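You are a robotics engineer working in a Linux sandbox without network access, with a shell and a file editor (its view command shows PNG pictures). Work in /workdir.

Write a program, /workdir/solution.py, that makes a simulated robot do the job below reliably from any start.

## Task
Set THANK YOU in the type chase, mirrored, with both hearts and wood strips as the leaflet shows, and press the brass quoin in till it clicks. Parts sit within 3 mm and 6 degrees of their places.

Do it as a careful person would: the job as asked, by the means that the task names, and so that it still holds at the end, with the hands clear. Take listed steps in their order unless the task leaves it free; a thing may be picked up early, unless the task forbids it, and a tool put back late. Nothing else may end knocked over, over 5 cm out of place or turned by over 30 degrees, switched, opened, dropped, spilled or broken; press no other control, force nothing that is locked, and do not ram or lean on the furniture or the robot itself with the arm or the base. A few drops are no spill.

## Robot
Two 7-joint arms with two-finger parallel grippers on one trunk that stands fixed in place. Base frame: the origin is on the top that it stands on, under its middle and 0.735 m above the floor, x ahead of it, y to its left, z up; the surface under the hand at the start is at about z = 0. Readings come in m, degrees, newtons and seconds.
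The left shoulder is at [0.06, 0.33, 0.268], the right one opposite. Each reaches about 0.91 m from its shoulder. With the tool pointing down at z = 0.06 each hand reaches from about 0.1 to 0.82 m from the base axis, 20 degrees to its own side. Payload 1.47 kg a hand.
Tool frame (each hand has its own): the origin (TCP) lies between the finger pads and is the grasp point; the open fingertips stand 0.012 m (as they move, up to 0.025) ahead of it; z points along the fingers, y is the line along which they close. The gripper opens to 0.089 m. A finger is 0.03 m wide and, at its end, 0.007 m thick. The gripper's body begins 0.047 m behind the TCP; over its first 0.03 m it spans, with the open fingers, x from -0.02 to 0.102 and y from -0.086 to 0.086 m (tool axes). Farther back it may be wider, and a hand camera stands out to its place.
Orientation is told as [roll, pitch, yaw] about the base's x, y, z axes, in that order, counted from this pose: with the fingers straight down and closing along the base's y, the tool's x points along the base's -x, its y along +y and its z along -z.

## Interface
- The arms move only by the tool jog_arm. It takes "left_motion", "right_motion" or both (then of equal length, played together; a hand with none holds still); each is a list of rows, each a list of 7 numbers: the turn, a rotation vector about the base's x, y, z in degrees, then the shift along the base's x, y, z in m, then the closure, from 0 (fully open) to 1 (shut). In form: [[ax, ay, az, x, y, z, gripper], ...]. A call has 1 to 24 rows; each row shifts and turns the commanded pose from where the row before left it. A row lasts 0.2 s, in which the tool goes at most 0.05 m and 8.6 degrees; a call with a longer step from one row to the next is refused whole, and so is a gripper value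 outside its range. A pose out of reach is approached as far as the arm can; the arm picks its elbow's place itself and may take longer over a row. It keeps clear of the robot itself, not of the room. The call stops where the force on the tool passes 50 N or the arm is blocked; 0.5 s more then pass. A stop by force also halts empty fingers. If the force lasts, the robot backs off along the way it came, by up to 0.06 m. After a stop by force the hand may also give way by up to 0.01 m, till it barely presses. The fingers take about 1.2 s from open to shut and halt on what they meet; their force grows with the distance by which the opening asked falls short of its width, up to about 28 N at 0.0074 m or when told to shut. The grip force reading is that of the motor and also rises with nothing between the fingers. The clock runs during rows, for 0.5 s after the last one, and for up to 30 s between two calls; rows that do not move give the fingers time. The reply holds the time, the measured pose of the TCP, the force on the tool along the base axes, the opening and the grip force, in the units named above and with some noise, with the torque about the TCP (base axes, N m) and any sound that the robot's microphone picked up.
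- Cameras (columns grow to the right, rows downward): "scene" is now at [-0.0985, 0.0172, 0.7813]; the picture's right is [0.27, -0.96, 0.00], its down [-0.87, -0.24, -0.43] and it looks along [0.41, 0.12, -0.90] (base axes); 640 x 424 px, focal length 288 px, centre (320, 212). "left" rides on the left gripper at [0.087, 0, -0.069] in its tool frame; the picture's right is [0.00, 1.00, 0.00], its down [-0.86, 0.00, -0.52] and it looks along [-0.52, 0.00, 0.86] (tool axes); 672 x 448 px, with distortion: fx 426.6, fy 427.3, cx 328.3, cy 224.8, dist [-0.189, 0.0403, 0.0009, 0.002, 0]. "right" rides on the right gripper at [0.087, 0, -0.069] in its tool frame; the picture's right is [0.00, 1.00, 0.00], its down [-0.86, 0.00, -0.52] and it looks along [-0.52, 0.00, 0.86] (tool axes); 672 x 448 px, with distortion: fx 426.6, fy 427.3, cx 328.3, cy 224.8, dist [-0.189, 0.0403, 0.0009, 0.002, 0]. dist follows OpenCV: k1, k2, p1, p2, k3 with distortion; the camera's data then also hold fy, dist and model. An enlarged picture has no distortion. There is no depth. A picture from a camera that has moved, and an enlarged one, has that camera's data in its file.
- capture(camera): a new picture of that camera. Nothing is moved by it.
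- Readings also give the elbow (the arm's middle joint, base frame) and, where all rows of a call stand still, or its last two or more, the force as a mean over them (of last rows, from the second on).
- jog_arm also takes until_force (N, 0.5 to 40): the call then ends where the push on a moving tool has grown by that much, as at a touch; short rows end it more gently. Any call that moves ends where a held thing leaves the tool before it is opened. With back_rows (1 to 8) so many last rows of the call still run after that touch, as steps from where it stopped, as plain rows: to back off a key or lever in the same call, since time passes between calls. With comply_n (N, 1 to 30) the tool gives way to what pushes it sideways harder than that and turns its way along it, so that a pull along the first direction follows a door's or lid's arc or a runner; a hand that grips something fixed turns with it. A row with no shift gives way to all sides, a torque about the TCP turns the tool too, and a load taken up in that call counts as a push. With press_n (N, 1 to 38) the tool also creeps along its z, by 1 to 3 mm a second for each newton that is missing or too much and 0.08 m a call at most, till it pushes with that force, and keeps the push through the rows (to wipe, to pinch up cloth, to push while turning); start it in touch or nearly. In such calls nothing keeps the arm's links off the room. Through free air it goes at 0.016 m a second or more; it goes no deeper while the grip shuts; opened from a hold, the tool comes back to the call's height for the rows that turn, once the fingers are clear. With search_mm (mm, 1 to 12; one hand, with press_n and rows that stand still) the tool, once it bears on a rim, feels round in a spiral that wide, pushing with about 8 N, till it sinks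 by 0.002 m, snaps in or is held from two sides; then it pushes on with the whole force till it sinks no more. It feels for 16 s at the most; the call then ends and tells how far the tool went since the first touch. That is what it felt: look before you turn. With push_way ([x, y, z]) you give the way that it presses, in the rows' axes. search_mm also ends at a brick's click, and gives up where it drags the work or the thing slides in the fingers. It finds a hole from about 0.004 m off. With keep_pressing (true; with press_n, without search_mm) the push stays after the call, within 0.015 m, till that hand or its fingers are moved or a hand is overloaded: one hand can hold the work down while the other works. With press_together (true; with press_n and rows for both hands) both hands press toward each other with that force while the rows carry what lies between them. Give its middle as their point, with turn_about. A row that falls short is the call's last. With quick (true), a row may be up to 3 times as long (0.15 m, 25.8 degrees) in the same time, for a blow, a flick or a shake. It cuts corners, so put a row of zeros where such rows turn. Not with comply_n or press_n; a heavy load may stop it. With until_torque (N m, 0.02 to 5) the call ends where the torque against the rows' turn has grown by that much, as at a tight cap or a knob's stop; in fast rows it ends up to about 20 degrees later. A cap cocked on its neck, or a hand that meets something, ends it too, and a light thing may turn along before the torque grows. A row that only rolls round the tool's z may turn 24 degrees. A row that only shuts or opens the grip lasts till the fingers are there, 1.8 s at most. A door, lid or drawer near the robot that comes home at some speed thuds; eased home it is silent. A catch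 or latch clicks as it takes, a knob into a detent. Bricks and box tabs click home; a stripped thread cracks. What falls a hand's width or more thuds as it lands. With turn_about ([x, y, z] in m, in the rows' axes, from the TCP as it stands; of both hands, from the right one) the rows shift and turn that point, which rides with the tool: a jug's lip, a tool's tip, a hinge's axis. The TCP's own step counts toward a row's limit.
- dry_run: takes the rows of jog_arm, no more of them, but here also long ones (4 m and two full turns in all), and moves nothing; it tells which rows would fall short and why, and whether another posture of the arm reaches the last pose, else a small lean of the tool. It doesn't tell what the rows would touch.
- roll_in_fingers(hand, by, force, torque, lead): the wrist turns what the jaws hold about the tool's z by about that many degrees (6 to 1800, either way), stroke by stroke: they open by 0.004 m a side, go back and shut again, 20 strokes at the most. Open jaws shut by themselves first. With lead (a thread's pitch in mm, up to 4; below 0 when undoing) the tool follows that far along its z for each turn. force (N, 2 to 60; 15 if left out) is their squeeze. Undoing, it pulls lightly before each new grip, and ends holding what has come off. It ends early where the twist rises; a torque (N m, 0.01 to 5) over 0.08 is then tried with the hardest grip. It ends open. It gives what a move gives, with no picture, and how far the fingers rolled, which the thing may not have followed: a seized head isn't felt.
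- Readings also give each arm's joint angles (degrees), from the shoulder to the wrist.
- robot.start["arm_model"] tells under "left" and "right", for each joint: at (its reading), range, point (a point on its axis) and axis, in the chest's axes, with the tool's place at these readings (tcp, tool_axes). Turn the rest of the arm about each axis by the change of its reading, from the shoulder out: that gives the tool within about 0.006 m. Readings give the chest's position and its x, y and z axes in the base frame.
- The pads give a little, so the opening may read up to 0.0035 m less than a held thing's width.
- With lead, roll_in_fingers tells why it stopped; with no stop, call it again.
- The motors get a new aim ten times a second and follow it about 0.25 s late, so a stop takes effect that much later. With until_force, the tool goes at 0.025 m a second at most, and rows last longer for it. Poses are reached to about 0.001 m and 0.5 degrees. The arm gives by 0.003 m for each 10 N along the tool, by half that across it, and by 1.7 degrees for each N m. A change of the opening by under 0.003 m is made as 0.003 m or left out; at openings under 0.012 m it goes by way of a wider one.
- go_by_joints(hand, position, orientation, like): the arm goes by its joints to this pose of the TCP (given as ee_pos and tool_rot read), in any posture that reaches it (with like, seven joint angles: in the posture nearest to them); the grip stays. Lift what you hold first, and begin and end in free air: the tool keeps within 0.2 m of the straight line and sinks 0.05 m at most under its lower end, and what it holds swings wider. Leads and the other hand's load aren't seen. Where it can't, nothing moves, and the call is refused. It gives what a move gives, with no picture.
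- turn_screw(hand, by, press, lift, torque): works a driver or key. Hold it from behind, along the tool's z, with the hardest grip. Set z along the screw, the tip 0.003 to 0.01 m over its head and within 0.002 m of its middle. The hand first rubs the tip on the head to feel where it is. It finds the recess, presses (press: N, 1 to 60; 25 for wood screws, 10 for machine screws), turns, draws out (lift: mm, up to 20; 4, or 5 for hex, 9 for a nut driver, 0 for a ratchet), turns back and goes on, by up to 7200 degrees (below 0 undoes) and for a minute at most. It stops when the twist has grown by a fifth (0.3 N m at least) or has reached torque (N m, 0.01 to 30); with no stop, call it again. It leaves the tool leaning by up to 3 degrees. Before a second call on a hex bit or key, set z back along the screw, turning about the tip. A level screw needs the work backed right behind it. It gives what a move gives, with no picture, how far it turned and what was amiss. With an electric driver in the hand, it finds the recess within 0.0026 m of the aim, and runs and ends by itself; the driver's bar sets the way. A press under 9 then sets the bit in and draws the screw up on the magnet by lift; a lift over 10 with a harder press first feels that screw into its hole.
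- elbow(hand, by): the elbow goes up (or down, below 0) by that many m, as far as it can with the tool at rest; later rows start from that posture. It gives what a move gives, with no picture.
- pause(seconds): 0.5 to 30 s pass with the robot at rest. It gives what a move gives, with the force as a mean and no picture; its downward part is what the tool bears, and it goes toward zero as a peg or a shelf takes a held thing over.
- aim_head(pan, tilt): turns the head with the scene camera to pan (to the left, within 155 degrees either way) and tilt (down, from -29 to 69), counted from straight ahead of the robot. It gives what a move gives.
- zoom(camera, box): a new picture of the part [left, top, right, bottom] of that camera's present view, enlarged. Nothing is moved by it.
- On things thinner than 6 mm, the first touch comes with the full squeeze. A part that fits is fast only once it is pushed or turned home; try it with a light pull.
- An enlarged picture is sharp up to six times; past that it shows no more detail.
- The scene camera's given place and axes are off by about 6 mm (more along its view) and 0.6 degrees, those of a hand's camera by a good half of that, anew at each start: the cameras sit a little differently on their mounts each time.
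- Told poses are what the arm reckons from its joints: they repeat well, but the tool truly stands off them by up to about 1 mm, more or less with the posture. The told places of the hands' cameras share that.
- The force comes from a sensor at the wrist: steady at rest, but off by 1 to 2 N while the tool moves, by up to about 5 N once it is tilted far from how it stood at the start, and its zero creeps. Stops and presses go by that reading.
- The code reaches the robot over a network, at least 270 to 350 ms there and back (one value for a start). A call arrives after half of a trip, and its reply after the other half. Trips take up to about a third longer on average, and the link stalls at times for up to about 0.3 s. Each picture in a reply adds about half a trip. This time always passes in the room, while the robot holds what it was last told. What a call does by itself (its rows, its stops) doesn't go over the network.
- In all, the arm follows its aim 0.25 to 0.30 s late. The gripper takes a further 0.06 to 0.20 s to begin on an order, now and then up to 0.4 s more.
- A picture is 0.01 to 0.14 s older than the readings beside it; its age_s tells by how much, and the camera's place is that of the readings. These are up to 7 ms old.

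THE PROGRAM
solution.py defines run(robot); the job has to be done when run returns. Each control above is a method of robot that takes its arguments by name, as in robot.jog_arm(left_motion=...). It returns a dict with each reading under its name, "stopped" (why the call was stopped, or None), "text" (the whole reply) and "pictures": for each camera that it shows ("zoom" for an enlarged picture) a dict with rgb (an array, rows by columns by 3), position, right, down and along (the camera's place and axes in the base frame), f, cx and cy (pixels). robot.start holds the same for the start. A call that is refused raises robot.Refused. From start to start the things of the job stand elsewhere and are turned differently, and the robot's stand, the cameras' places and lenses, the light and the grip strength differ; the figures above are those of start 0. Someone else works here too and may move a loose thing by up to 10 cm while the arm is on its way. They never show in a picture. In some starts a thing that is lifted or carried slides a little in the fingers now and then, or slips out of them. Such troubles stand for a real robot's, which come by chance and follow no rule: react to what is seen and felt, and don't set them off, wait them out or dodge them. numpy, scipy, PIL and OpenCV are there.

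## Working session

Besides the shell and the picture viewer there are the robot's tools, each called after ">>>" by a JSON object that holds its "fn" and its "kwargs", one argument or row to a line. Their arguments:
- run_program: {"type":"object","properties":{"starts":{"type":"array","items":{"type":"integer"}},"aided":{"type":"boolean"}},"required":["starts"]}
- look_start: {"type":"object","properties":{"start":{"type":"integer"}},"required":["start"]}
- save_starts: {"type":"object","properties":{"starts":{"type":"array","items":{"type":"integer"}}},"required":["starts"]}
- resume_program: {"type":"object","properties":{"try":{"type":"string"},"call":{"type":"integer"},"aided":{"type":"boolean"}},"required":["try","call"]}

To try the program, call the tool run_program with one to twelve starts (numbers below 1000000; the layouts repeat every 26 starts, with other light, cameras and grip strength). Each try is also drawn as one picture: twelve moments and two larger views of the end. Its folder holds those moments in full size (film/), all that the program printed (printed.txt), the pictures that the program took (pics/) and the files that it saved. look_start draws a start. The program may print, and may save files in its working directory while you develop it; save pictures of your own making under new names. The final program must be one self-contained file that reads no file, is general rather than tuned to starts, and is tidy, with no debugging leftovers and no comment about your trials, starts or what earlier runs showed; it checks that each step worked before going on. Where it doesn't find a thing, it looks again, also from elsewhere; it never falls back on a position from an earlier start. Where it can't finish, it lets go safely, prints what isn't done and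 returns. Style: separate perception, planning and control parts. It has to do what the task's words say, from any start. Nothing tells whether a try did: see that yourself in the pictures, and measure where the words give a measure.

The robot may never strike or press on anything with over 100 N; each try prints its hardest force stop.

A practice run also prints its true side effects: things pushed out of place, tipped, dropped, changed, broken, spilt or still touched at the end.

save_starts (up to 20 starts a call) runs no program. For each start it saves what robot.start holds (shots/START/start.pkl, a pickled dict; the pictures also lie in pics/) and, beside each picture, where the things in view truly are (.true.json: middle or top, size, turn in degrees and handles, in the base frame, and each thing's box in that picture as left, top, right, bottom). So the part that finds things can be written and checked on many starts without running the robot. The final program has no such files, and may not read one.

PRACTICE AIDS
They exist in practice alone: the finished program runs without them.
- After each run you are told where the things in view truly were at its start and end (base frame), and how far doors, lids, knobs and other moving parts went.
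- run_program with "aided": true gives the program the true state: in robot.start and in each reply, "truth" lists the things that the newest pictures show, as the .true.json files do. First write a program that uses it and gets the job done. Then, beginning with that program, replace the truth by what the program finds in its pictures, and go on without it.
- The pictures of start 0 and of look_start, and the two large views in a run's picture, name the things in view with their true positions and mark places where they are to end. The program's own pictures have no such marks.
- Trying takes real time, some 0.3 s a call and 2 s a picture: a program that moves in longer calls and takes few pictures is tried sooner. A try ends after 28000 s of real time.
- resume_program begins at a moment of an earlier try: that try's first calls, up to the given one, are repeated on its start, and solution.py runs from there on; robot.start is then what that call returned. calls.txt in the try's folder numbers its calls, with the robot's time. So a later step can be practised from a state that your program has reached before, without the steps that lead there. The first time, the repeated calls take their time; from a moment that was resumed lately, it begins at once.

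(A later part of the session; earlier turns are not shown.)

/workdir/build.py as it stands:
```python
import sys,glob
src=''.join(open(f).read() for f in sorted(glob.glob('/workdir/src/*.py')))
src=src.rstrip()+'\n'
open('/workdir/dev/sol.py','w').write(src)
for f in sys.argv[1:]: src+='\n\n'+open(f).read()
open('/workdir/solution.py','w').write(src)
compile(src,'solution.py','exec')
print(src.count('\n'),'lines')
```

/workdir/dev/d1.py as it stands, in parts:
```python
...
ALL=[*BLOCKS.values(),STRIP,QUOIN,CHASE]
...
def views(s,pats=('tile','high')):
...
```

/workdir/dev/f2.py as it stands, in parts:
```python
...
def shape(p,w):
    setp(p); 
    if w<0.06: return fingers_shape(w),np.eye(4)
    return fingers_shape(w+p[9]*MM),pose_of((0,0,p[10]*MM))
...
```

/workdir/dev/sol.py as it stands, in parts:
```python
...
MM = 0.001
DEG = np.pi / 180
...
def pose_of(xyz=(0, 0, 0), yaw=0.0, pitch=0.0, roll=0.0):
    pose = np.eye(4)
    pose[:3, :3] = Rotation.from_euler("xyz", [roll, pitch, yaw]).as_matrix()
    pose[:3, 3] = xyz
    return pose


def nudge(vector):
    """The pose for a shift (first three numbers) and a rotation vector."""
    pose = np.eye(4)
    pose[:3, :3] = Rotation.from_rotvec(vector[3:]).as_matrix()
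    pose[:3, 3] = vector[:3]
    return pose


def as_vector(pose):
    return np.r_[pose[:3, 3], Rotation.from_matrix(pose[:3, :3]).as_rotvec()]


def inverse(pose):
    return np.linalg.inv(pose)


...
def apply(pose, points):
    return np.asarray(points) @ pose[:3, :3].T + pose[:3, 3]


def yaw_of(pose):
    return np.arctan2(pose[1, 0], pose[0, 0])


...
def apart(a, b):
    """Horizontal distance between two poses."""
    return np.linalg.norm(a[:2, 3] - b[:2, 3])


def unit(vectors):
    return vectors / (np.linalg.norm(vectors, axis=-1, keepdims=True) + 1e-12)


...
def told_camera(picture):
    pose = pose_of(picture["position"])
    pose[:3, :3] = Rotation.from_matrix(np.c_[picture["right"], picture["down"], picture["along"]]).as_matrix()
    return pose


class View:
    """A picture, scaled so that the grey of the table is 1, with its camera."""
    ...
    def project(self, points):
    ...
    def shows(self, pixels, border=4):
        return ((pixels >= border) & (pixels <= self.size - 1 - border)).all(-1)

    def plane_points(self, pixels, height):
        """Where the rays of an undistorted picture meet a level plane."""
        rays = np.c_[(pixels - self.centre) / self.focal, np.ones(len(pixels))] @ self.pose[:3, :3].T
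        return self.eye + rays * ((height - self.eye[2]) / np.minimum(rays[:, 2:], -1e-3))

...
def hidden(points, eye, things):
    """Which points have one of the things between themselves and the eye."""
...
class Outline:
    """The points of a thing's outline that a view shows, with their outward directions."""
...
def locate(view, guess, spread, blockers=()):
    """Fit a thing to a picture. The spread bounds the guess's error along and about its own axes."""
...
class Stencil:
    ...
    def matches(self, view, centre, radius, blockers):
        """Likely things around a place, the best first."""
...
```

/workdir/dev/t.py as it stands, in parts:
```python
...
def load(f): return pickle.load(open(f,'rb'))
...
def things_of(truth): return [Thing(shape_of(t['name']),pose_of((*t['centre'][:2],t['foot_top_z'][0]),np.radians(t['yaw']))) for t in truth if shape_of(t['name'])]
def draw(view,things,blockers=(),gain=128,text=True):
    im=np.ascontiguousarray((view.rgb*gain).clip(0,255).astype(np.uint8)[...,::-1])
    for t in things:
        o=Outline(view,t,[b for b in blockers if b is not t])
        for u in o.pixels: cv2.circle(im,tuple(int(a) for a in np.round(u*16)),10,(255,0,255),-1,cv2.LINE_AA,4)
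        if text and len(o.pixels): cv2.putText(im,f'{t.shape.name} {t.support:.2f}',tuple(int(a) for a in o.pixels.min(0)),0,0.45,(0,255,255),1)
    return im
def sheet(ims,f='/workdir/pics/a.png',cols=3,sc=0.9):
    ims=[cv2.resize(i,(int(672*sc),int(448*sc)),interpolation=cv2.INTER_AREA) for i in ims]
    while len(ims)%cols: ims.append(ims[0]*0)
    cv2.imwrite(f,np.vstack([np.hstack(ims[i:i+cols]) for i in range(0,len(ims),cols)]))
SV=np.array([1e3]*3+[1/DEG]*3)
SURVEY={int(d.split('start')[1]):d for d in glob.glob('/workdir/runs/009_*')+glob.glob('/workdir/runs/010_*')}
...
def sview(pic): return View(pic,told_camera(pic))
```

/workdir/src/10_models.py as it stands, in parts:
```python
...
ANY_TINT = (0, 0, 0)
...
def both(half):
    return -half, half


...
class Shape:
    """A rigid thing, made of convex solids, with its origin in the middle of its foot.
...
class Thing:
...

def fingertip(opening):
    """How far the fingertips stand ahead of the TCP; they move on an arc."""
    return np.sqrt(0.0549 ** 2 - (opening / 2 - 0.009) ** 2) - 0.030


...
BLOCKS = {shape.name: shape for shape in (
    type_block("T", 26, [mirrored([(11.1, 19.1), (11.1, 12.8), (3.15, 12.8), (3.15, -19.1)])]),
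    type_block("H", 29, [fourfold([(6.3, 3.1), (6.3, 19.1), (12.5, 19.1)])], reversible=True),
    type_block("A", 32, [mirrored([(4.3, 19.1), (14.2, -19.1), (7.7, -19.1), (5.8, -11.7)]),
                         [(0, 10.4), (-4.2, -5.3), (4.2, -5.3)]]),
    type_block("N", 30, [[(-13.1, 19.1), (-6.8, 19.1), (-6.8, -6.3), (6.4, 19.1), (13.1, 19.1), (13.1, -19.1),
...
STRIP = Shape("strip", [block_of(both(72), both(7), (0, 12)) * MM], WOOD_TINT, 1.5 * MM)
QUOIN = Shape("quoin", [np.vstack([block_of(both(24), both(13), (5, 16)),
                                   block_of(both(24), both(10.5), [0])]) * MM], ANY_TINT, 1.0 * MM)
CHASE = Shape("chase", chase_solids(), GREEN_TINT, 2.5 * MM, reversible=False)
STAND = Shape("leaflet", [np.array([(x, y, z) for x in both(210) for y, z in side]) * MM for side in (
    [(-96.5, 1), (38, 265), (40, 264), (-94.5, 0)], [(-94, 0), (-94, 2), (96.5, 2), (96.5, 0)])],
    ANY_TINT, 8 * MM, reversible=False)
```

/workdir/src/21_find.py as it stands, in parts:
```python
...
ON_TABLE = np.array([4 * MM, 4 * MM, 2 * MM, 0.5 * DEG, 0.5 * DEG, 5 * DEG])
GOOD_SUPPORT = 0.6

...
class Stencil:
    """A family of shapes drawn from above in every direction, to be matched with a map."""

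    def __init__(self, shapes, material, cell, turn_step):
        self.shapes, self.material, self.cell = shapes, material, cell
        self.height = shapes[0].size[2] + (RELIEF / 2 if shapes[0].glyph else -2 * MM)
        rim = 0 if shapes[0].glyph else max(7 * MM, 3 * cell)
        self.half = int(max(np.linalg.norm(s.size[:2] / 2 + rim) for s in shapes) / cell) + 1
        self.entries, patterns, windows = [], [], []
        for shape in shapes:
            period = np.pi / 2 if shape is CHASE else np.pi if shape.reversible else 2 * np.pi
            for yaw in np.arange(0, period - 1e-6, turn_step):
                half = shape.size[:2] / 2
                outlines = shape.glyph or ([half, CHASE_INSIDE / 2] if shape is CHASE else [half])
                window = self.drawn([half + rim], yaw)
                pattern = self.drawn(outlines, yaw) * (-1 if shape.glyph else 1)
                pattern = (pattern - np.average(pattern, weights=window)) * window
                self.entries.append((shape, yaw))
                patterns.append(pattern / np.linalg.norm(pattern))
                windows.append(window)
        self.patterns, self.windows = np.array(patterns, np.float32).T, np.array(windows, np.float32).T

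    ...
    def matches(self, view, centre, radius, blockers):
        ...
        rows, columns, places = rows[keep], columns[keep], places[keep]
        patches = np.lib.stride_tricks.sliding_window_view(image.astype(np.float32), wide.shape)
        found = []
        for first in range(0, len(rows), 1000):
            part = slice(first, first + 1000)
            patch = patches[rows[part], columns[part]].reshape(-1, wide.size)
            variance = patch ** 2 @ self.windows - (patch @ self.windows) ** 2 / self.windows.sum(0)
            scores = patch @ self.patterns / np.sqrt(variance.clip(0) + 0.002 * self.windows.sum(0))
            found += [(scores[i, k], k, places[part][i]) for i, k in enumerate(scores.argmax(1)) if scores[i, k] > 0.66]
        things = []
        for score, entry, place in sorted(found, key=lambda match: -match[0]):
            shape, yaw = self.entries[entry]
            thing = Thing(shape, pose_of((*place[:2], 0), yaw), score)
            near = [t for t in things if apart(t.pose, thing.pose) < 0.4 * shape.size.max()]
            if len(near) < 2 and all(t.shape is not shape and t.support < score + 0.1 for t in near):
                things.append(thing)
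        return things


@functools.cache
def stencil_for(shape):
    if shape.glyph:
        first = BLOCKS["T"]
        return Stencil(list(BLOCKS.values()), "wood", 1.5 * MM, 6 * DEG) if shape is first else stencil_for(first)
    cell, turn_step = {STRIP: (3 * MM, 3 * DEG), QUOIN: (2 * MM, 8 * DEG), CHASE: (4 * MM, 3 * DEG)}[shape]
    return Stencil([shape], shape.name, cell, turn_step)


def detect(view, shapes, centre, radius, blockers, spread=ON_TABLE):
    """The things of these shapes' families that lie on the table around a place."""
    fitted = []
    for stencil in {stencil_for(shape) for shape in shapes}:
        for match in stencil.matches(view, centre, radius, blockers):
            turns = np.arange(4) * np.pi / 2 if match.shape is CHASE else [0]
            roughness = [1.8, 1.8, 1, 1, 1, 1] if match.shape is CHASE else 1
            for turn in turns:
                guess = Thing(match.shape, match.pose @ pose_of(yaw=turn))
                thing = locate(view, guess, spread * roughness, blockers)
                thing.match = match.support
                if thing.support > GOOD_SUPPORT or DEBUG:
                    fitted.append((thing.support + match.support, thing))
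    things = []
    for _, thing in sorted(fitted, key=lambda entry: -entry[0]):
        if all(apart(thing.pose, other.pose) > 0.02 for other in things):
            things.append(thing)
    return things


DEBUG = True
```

View /workdir/pics/a.png

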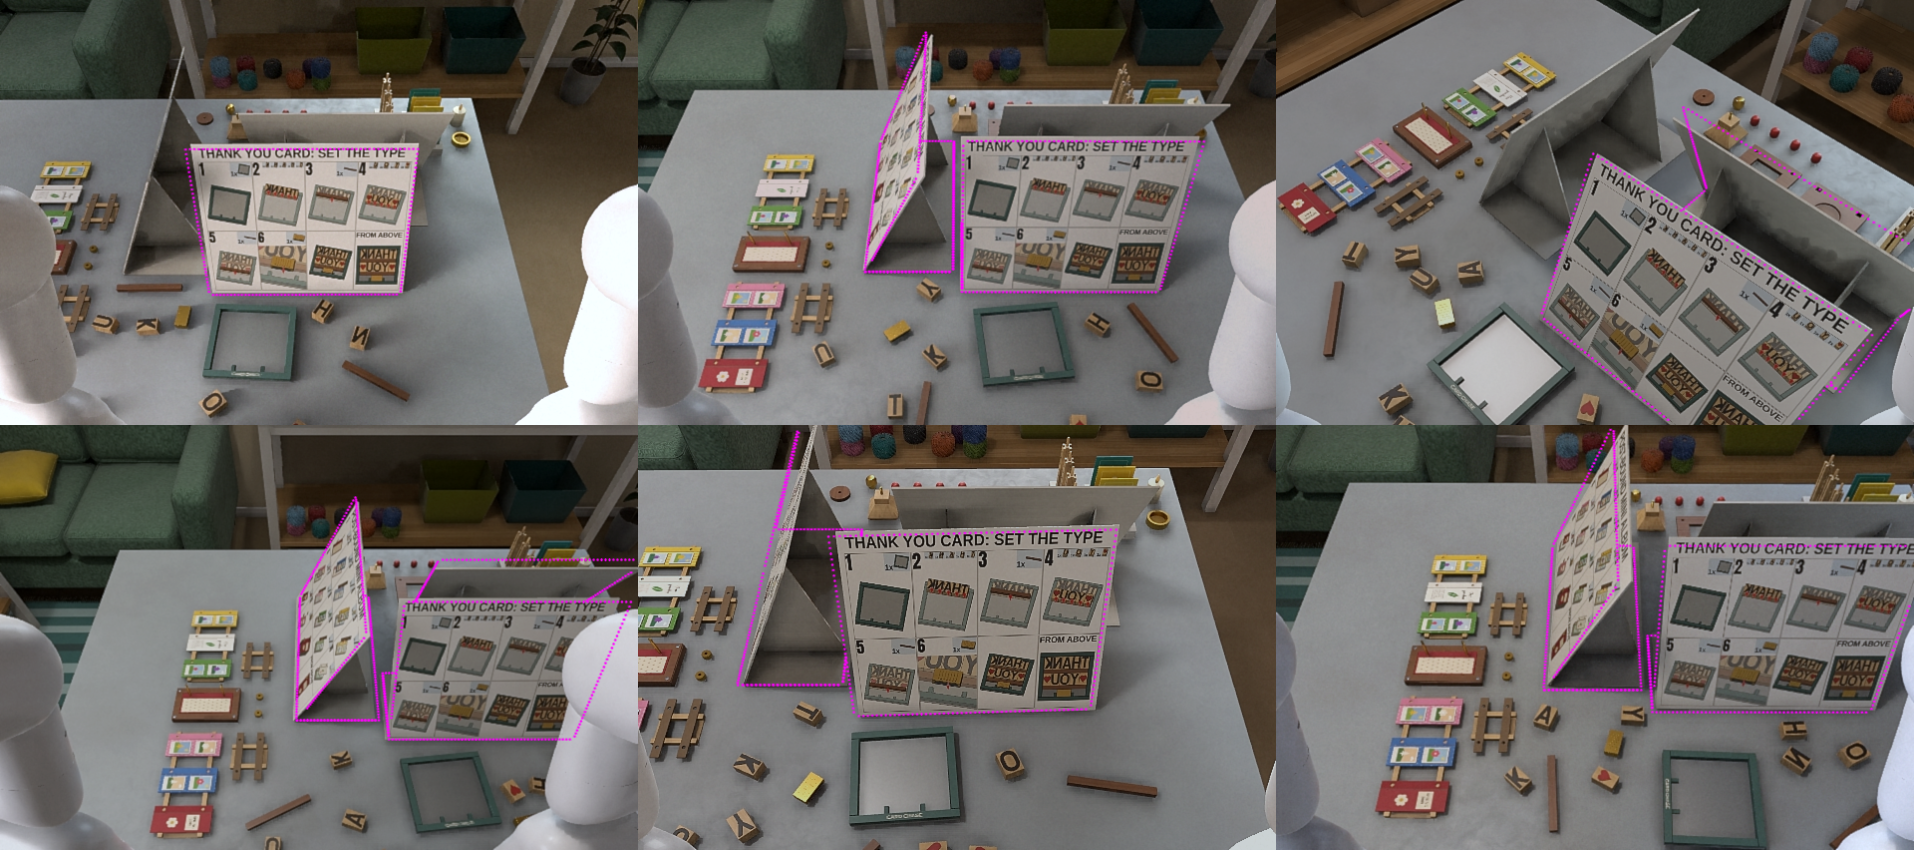

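```bash
cd /workdir/dev && cat > a3.py <<'EOF'
from t import *
ims=[]
for s in (17,5,20,0,1,3,8,24):
    D=load(SURVEY[s]+'/005_wide.pkl'); v=sview(D['pic'])
    T=json.load(open(f'truth{s}.json')); lf=[t for t in things_of([t for t in T if t['name']=='type leaflet'])][0]
    c=v.project(apply(lf.pose,[-0.33,0.1,0.12])).astype(int)
    im=(v.rgb*150).clip(0,255).astype(np.uint8)[...,::-1]
    im=cv2.getRectSubPix(np.ascontiguousarray(im),(230,260),(float(c[0]),float(c[1])))
    ims.append(cv2.resize(im,None,fx=2,fy=2,interpolation=cv2.INTER_CUBIC))
cv2.imwrite('../pics/a.png',np.vstack([np.hstack(ims[:4]),np.hstack(ims[4:])]))
EOF
python3 a3.py
```

```text
(no output)
```

View /workdir/pics/a.png

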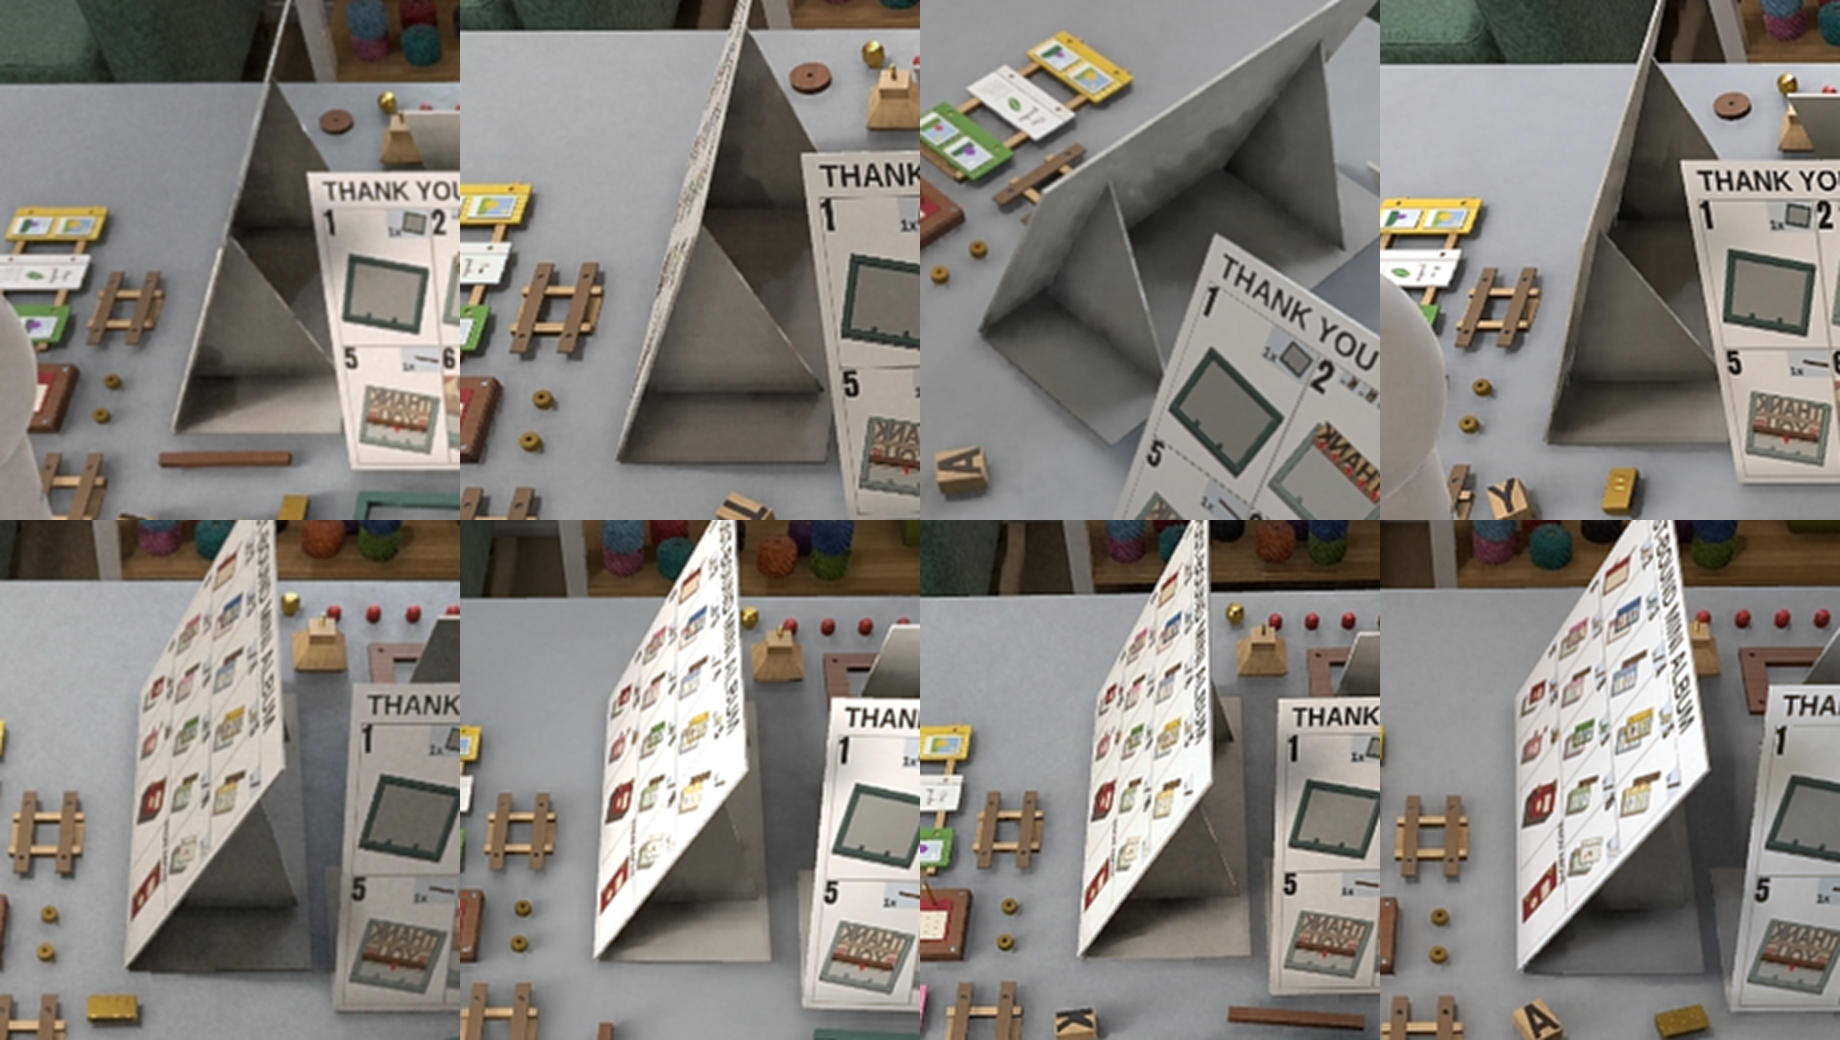

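```bash
cd /workdir && python3 - <<'EOF'
s=open('src/10_models.py').read()
i=s.index('STAND = Shape(')
s=s[:i]+'''STAND = Shape("leaflet", stand_solids(), ANY_TINT, 8 * MM, reversible=False)


'''
s=s.replace('''def fingertip(opening):''','''def stand_solids():
    """A leaflet's leaning board, its foot plate and the two gussets between them."""
    board = [(-96.5, 1), (38, 265), (40, 264), (-94.5, 0)]
    plate = [(-94, 0), (-94, 2), (96.5, 2), (96.5, 0)]
    gusset = [(-93, 2), (8, 200), (88, 2)]
    prisms = [(board, both(210)), (plate, both(210)), (gusset, (-127, -125)), (gusset, (125, 127))]
    return [np.array([(x, y, z) for x in ends for y, z in side]) * MM for side, ends in prisms]


def fingertip(opening):''')
open('src/10_models.py','w').write(s)
s=open('src/21_find.py').read()
s=s[:s.index('DEBUG = True')]
s=s.replace('''                thing.match = match.support
                if thing.support > GOOD_SUPPORT or DEBUG:''','''                if thing.support > GOOD_SUPPORT:''')
s=s.replace('GOOD_SUPPORT = 0.6','GOOD_SUPPORT = 0.72')
s=s.replace('''    def __init__(self, shapes, material, cell, turn_step):
        self.shapes, self.material, self.cell = shapes, material, cell''','''    def __init__(self, shapes, material, cell, turn_step, least_score):
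        self.shapes, self.material, self.cell, self.least_score = shapes, material, cell, least_score''')
s=s.replace('''            found += [(scores[i, k], k, places[part][i]) for i, k in enumerate(scores.argmax(1)) if scores[i, k] > 0.66]''','''            found += [(scores[i, k], k, places[part][i]) for i, k in enumerate(scores.argmax(1))
                      if scores[i, k] > self.least_score]''')
i=s.index('@functools.cache\ndef stencil_for'); j=s.index('def detect(')
s=s[:i]+'''@functools.cache
def stencils():
    return [Stencil(list(BLOCKS.values()), "wood", 1.5 * MM, 6 * DEG, 0.68),
            Stencil([STRIP], "strip", 3 * MM, 3 * DEG, 0.74),
            Stencil([QUOIN], "quoin", 2 * MM, 8 * DEG, 0.74),
            Stencil([CHASE], "chase", 4 * MM, 3 * DEG, 0.66)]


'''+s[j:]
s=s.replace('''    for stencil in {stencil_for(shape) for shape in shapes}:''','''    for stencil in [s for s in stencils() if set(s.shapes) & set(shapes)]:''')
s+='''class Lines:
    """The straight lines in a picture without distortion."""

    DIRECTIONS = 18

    def __init__(self, view, blockers):
        self.view = view
        grey = (view.rgb.mean(-1).clip(0) ** 0.6 * 170).clip(0, 255).astype(np.uint8)
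        ends = cv2.createLineSegmentDetector(quant=1.0).detect(grey)[0].reshape(-1, 2, 2)
        ends = ends[np.linalg.norm(ends[:, 1] - ends[:, 0], axis=1) > 14]
        self.ends = ends[~hidden(view.plane_points(ends.mean(1), -0.01), view.eye, blockers)]
        directions = self.direction_of(self.ends[:, 1] - self.ends[:, 0])
        self.distances = []
        for direction in range(self.DIRECTIONS):
            near = abs((directions - direction - 0.5 + self.DIRECTIONS / 2) % self.DIRECTIONS - self.DIRECTIONS / 2) < 1
            canvas = cv2.polylines(np.ones(grey.shape, np.uint8), list(self.ends[near].round().astype(np.int32)), False, 0)
            self.distances.append(cv2.distanceTransform(canvas, cv2.DIST_L2, 3))
        self.distances = np.array(self.distances)

    def direction_of(self, vectors):
        return np.arctan2(vectors[..., 1], vectors[..., 0]) / np.pi % 1 * self.DIRECTIONS

    def covered_length(self, pixels, along, tolerance):
        """How many different cells of the picture have an outline's point on a line."""
        column, row = np.moveaxis(pixels.round().clip(0, self.view.size - 1).astype(int), -1, 0)
        direction = self.direction_of(along).astype(int) % self.DIRECTIONS
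        on_line = self.view.shows(pixels) & (self.distances[direction, row, column] <= tolerance)
        cells = np.sort(on_line * (row // 8 * 1000 + column // 8), axis=-1)
        return (np.diff(cells, axis=-1) > 0).sum(-1)

    def stand_guesses(self):
        """Poses at which the foot or the top edge of a leaflet lies along one of the long lines."""
        poses = []
        for ends, (depth, height) in itertools.product(self.ends, ((-0.0965, 0), (0.039, 0.265))):
            a, b = self.view.plane_points(ends, height)
            spare = STAND.size[0] - np.linalg.norm(b - a)
            if -0.02 < spare < 0.32 and np.linalg.norm(a[:2]) < 1.1:
                for yaw in np.arctan2(b[1] - a[1], b[0] - a[0]) + np.array([0, np.pi]):
                    edge = pose_of((a + b) / 2, yaw)
                    poses += [edge @ pose_of((x, -depth, -height))
                              for x in np.linspace(-spare / 2, spare / 2, int(spare / 0.012) + 3)]
        return np.array(poses).reshape(-1, 4, 4)


def find_stands(view):
    """The leaflets on their stands, the plainest first."""
    stands = []
    point, tangent = STAND.samples[::5, 0], STAND.samples[::5, 1]
    while True:
        lines = Lines(view, stands)
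        poses = lines.stand_guesses()
        pixels, ahead = (view.project(points @ poses[:, :3, :3].swapaxes(1, 2) + poses[:, None, :3, 3])
                         for points in (point, point + MM * tangent))
        tried, best, best_merit = [], None, 0
        for pose in poses[np.argsort(-lines.covered_length(pixels, ahead - pixels, 2.5))]:
            if len(tried) == 12:
                break
            if any(apart(pose, other.pose) < 0.17 for other in stands) or any(
                    abs(pose - other).max() < 0.05 for other in tried):
                continue
            tried.append(pose)
            stand = locate(view, Thing(STAND, pose), [0.012, 0.012, 2 * MM, 0.3 * DEG, 0.3 * DEG, 2 * DEG], stands)
            outline = Outline(view, stand, stands)
            covered, whole = (lines.covered_length(outline.pixels, outline.along, t) for t in (1.5, np.inf))
            stand.support = covered / max(whole, 1)
            stand.cov = covered
            if covered - 0.5 * whole > best_merit:
                best, best_merit = stand, covered - 0.5 * whole
        if best_merit < 5:
            return stands
        stands.append(best)


def level(pose):
    """The nearest pose that lies flat on the table."""
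    return pose_of((*pose[:2, 3], 0), yaw_of(pose))


'''
open('src/21_find.py','w').write(s)
EOF
python3 build.py; cd dev; cat > a4.py <<'EOF'
from d1 import *
ims=[]
for s in sorted(SURVEY):
    TR=things_of(json.load(open(f'truth{s}.json'))); ch=[t for t in TR if t.shape is CHASE][0]
    sp=ON_TABLE*[1,1,3,1.5,1.5,1]
    C=[(t.support,t,v) for f,v,bl in views(s,('tile',)) for t in detect(v,[CHASE],ch.pose[:3,3],0.05,[],sp)]
    c=max(C,key=lambda c:c[0])[1]
    K=ch.pose@inverse(pose_of(c.pose[:3,3],yaw_of(c.pose)))
    pic=load(SURVEY[s]+'/005_wide.pkl')['pic']; v=View(pic,K@told_camera(pic))
    t0=time.time(); S=find_stands(v); out=[]
    for t in S:
        m=[u for u in TR if u.shape is STAND and apart(u.pose,t.pose)<0.1]
        out.append(f'{t.support:.2f}/{t.cov} '+(str((as_vector(inverse(m[0].pose)@t.pose)*SV).round()[[0,1,5]]) if m else '?'))
    print(s,(as_vector(K)*SV).round(1)[[2,5]],round(time.time()-t0,1),*out)
    ims.append(draw(v,S,S))
sheet(ims[:12],cols=4,sc=0.72)
EOF
python3 a4.py
```

```text
772 lines
0 [-0.3  0.1] 2.5 0.69/68 [-0.  4.  0.] 0.64/48 ?
1 [ 2.  -0.7] 2.6 0.83/87 [ 3. 13. -0.] 0.60/65 ?
3 [-0.1 -0.2] 1.8 0.59/58 [-0.  3.  0.]
5 [ 3.3 -0. ] 3.4 0.64/70 [ 1.  2. -0.] 0.58/49 [12. 19. -2.] 0.75/46 ?
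8 [ 3.2 -0.5] 1.8 0.60/52 ?
10 [-1.8 -0.3] 1.8 0.64/65 [-1.  2. -0.]
12 [1.4 0.2] 1.8 0.88/83 [-1. 15. -0.]
14 [3.2 0.2] 1.9 0.64/67 [-0.  3.  0.]
17 [ 5.7 -0.2] 2.8 0.67/61 [ 2.  2. -0.] 0.68/47 ?Traceback (most recent call last):
  File "/workdir/dev/a4.py", line 7, in <module>
    c=max(C,key=lambda c:c[0])[1]
      ~~~^^^^^^^^^^^^^^^^^^^^^
ValueError: max() iterable argument is empty
```

View /workdir/pics/a.png

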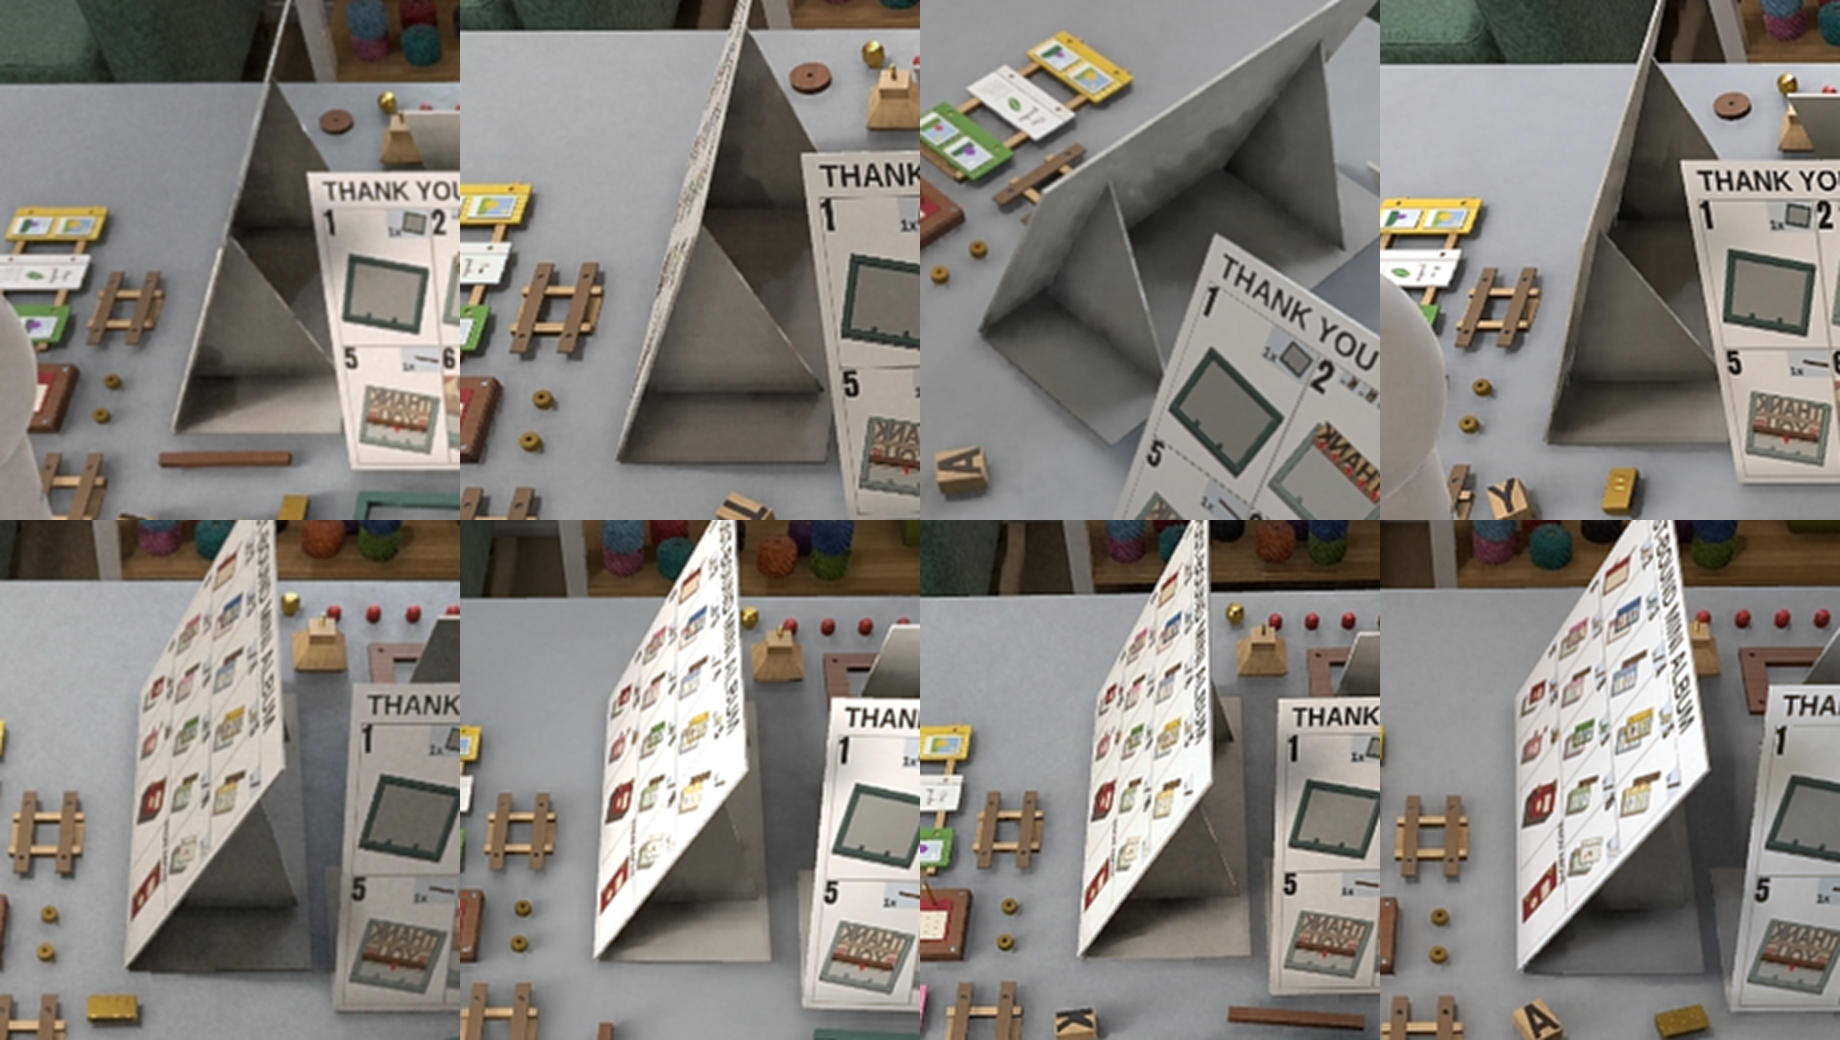

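```bash
cd /workdir/dev; cat > a5.py <<'EOF'
from d1 import *
data=[]
for s in sorted(SURVEY):
    TT=json.load(open(f'truth{s}.json')); TR=things_of(TT); ch=[t for t in TR if t.shape is CHASE][0]
    sp=ON_TABLE*[1,1,3,1.5,1.5,1]
    pic=load(SURVEY[s]+'/005_wide.pkl')['pic']
    # full camera correction from all true things
    P=[];Q=[]
    for f,v,bl in views(s,('tile',)):
        R=detect(v,ALL,v.plane_points(v.size[None]/2,0)[0],0.42,[],sp)
        if s==20: print([(t.shape.name,round(t.support,2)) for t in R], [round(m.support,2) for m in stencils()[3].matches(v,ch.pose[:3,3],0.05,[])])
        for t in R:
            m=[u for u in TR if u.shape is t.shape and apart(u.pose,t.pose)<0.025]
            if m: P.append(m[0].pose[:3,3]+[0,0,.015]); Q.append(t.pose[:3,3]+[0,0,.015])
    from scipy.optimize import least_squares
    C=told_camera(pic); P=np.array(P);Q=np.array(Q)
    ray=lambda C,X:unit(apply(inverse(C),X))
    x=least_squares(lambda x:np.r_[((ray(C@nudge(x),P)-ray(C,Q))/0.0007).ravel(),x/([.006]*3+[.6*DEG]*3)],np.zeros(6)).x
    v=View(pic,C@nudge(x)); L=Lines(v,[])
    data.append((s,v,L,[(t['name'],u) for t in TT if 'leaflet' in t['name'] for u in things_of([t])],ch))
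pickle.dump(data,open('stands.pkl','wb'))
def score(a,b,names):
    tot=0
    for s,v,L,S,ch in data:
        for n,t in S:
            if n[0] in names:
                p=v.project(apply(t.pose,np.linspace(a,b,40)*MM)); al=np.gradient(p,axis=0)
                c,r=p.round().clip(0,v.size-1).astype(int).T
                tot+=np.exp(-L.distances[L.direction_of(al).astype(int)%18,r,c]**2/4).mean()
    return round(float(tot),1)
print('top',[(y,score((-210,y,265),(210,y,265),'ta')) for y in range(30,70,3)])
print('foot',[(y,score((-210,y,0),(210,y,0),'ta')) for y in range(-105,-85,3)])
print('gus x',[(x,score((x,-70,2),(x,80,2),'a')) for x in range(110,145,4)])
R=sorted([(score((126,y,z),(126,y2,2),'a'),y,z,y2) for z in (190,) for y in range(-10,50,4) for y2 in range(70,104,4)])[::-1][:5]; print(R)
EOF
python3 a5.py
```

```text
[('heart', np.float64(1.0)), ('heart', np.float64(1.0)), ('K', np.float64(0.98)), ('O', np.float64(0.98)), ('H', np.float64(0.96)), ('N', np.float64(0.93)), ('quoin', np.float64(0.85))] []
[('heart', np.float64(1.0)), ('O', np.float64(0.99)), ('strip', np.float64(0.85))] []
[('strip', np.float64(1.0)), ('T', np.float64(1.0)), ('Y', np.float64(0.99)), ('A', np.float64(0.97)), ('K', np.float64(0.98)), ('U', np.float64(0.95))] []
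[('quoin', np.float64(0.74))] []
top [(30, 0.0), (33, 0.2), (36, 0.6), (39, 1.4), (42, 1.8), (45, 2.2), (48, 4.7), (51, 9.4), (54, 14.6), (57, 13.2), (60, 6.2), (63, 2.1), (66, 1.0), (69, 0.6)]
foot [(-105, 8.9), (-102, 10.7), (-99, 10.7), (-96, 12.9), (-93, 13.2), (-90, 10.0), (-87, 8.2)]
gus x [(110, 0.7), (114, 1.9), (118, 3.2), (122, 3.0), (126, 1.5), (130, 0.3), (134, 0.9), (138, 1.7), (142, 2.5)]
[(2.8, 30, 190, 82), (2.7, 34, 190, 82), (2.7, 30, 190, 86), (2.6, 26, 190, 86), (2.5, 34, 190, 78)]
```

```bash
cd /workdir && python3 - <<'EOF'
s=open('src/10_models.py').read()
s=s.replace("board = [(-96.5, 1), (38, 265), (40, 264), (-94.5, 0)]","board = [(-96.5, 1), (55, 265), (57, 264), (-94.5, 0)]").replace("gusset = [(-93, 2), (8, 200), (88, 2)]","gusset = [(-93, 2), (26, 210), (84, 2)]").replace("(-127, -125)","(-121, -119)").replace("(125, 127)","(119, 121)")
open('src/10_models.py','w').write(s)
s=open('src/21_find.py').read()
s=s.replace("(0.039, 0.265)","(0.055, 0.265)")
open('src/21_find.py','w').write(s)
EOF
python3 build.py; cd dev; cat > a4.py <<'EOF'
from d1 import *
ims=[]
for s,v0,L,S0,ch in load('stands.pkl'):
  TR=[t for n,t in S0]
  for name in ('005_wide','000_scene'):
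    pic=load(SURVEY[s]+f'/{name}.pkl')['pic']; v=View(pic,v0.pose)
    t0=time.time(); S=find_stands(v); out=[]
    for t in S:
        m=[u for u in TR if apart(u.pose,t.pose)<0.1]
        rel=inverse(S[0].pose)@t.pose
        out.append(f'{t.support:.2f}/{t.cov} '+(str((as_vector(inverse(m[0].pose)@t.pose)*SV).round()[[0,1,5]]) if m else '?'+str((as_vector(rel)*SV).round()[[0,1,5]])))
    print(s,name[4:],round(time.time()-t0,1),*out)
    if 'wide' in name: ims.append(draw(v,S,S))
sheet(ims[:12],cols=4,sc=0.72)
EOF
python3 a4.py
```

```text
772 lines
0 wide 3.4 0.86/85 [ 0. -1.  0.] 0.85/60 ?[-325.  164.  -90.] 0.68/39 ?[  81.  196. -179.]
0 scene 2.7 0.97/62 [-0.  0.  0.] 0.74/35 ?[-324.  165.  -90.]
1 wide 2.6 0.95/101 ?[-0.  0. -0.] 0.80/83 [ 1.  0. -0.]
1 scene 4.0 0.88/56 [1. 0. 0.] 0.80/53 ?[-327.  164.  -90.] 0.61/28 ?[-141. -700.  180.]
3 wide 3.6 0.96/98 ?[-0. -0.  0.] 0.83/85 [-0. -1. -0.] 0.73/33 ?[-31. 406. -90.]
3 scene 3.1 0.85/52 ?[0. 0. 0.] 0.83/53 [ 0. -0. -0.]
5 wide 3.4 0.80/90 [ 0. -1. -0.] 0.79/80 [ 3. -0. -0.] 0.77/47 ?[ 81. 202. 179.]
5 scene 3.6 0.94/66 [ 0.  1. -0.] 0.77/46 [ 5.  1. -1.] 0.70/28 ?[ 82. 200. 179.]
8 wide 3.4 0.98/100 [-0. -1. -0.] 0.76/74 [ 0. -2. -0.] 0.81/38 [0. 3. 1.]
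8 scene 2.8 0.97/56 [ 1. -0. -0.] 0.92/57 [ 0. -1. -0.]
10 wide 2.6 0.93/93 [ 0.  1. -0.] 0.82/87 [ 3. -1. -0.]
10 scene 2.7 0.81/51 [ 1.  1. -0.] 0.77/50 [-2. -1. -0.]
12 wide 2.5 0.90/94 [-2. -1. -0.] 0.94/90 [-0. -0. -0.]
12 scene 2.7 1.00/60 [-1.  1. -0.] 0.82/56 [-2. -1. -0.]
14 wide 2.6 0.97/99 [ 0. -1. -0.] 0.77/81 ?[-328.  170.  -90.]
14 scene 2.8 0.81/52 [ 1.  1. -0.] 0.80/53 ?[-329.  166.  -90.]
17 wide 3.1 0.99/92 [ 0. -1.  0.] 0.71/48 ?[-324.  168.  -90.] 0.71/36 ?[  80.  195. -179.]
17 scene 2.7 1.02/57 [ 0. -1. -0.] 0.80/35 ?[-322.  166.  -90.]
20 wide 3.3 0.87/89 [-0. -1. -0.] 0.80/88 ?[-372.  210.  -93.] 0.67/60 [-5.  8. -1.]
20 scene 3.4 0.89/77 [-0. -1. -0.] 0.77/57 ?[-371.  210.  -92.] 0.69/44 [ 2.  6. -2.]
22 wide 2.5 0.89/99 [-3. -1. -0.] 0.76/77 [ 1. -0. -0.]
22 scene 3.8 0.86/61 [ 1.  1. -0.] 0.78/54 [ 0. -1. -0.] 0.96/26 ?[  77.  192. -180.]
24 wide 2.5 0.91/89 ?[ 0.  0. -0.] 0.93/78 [0. 1. 0.]
24 scene 2.8 0.95/62 ?[-0.  0. -0.] 0.63/44 [ 0.  0. -0.]
25 wide 2.7 0.97/85 [-0. -7.  0.] 0.69/65 [-4.  2.  0.]
25 scene 3.1 0.92/49 [ 1. -6.  0.] 0.76/45 [-4.  2.  0.]
```

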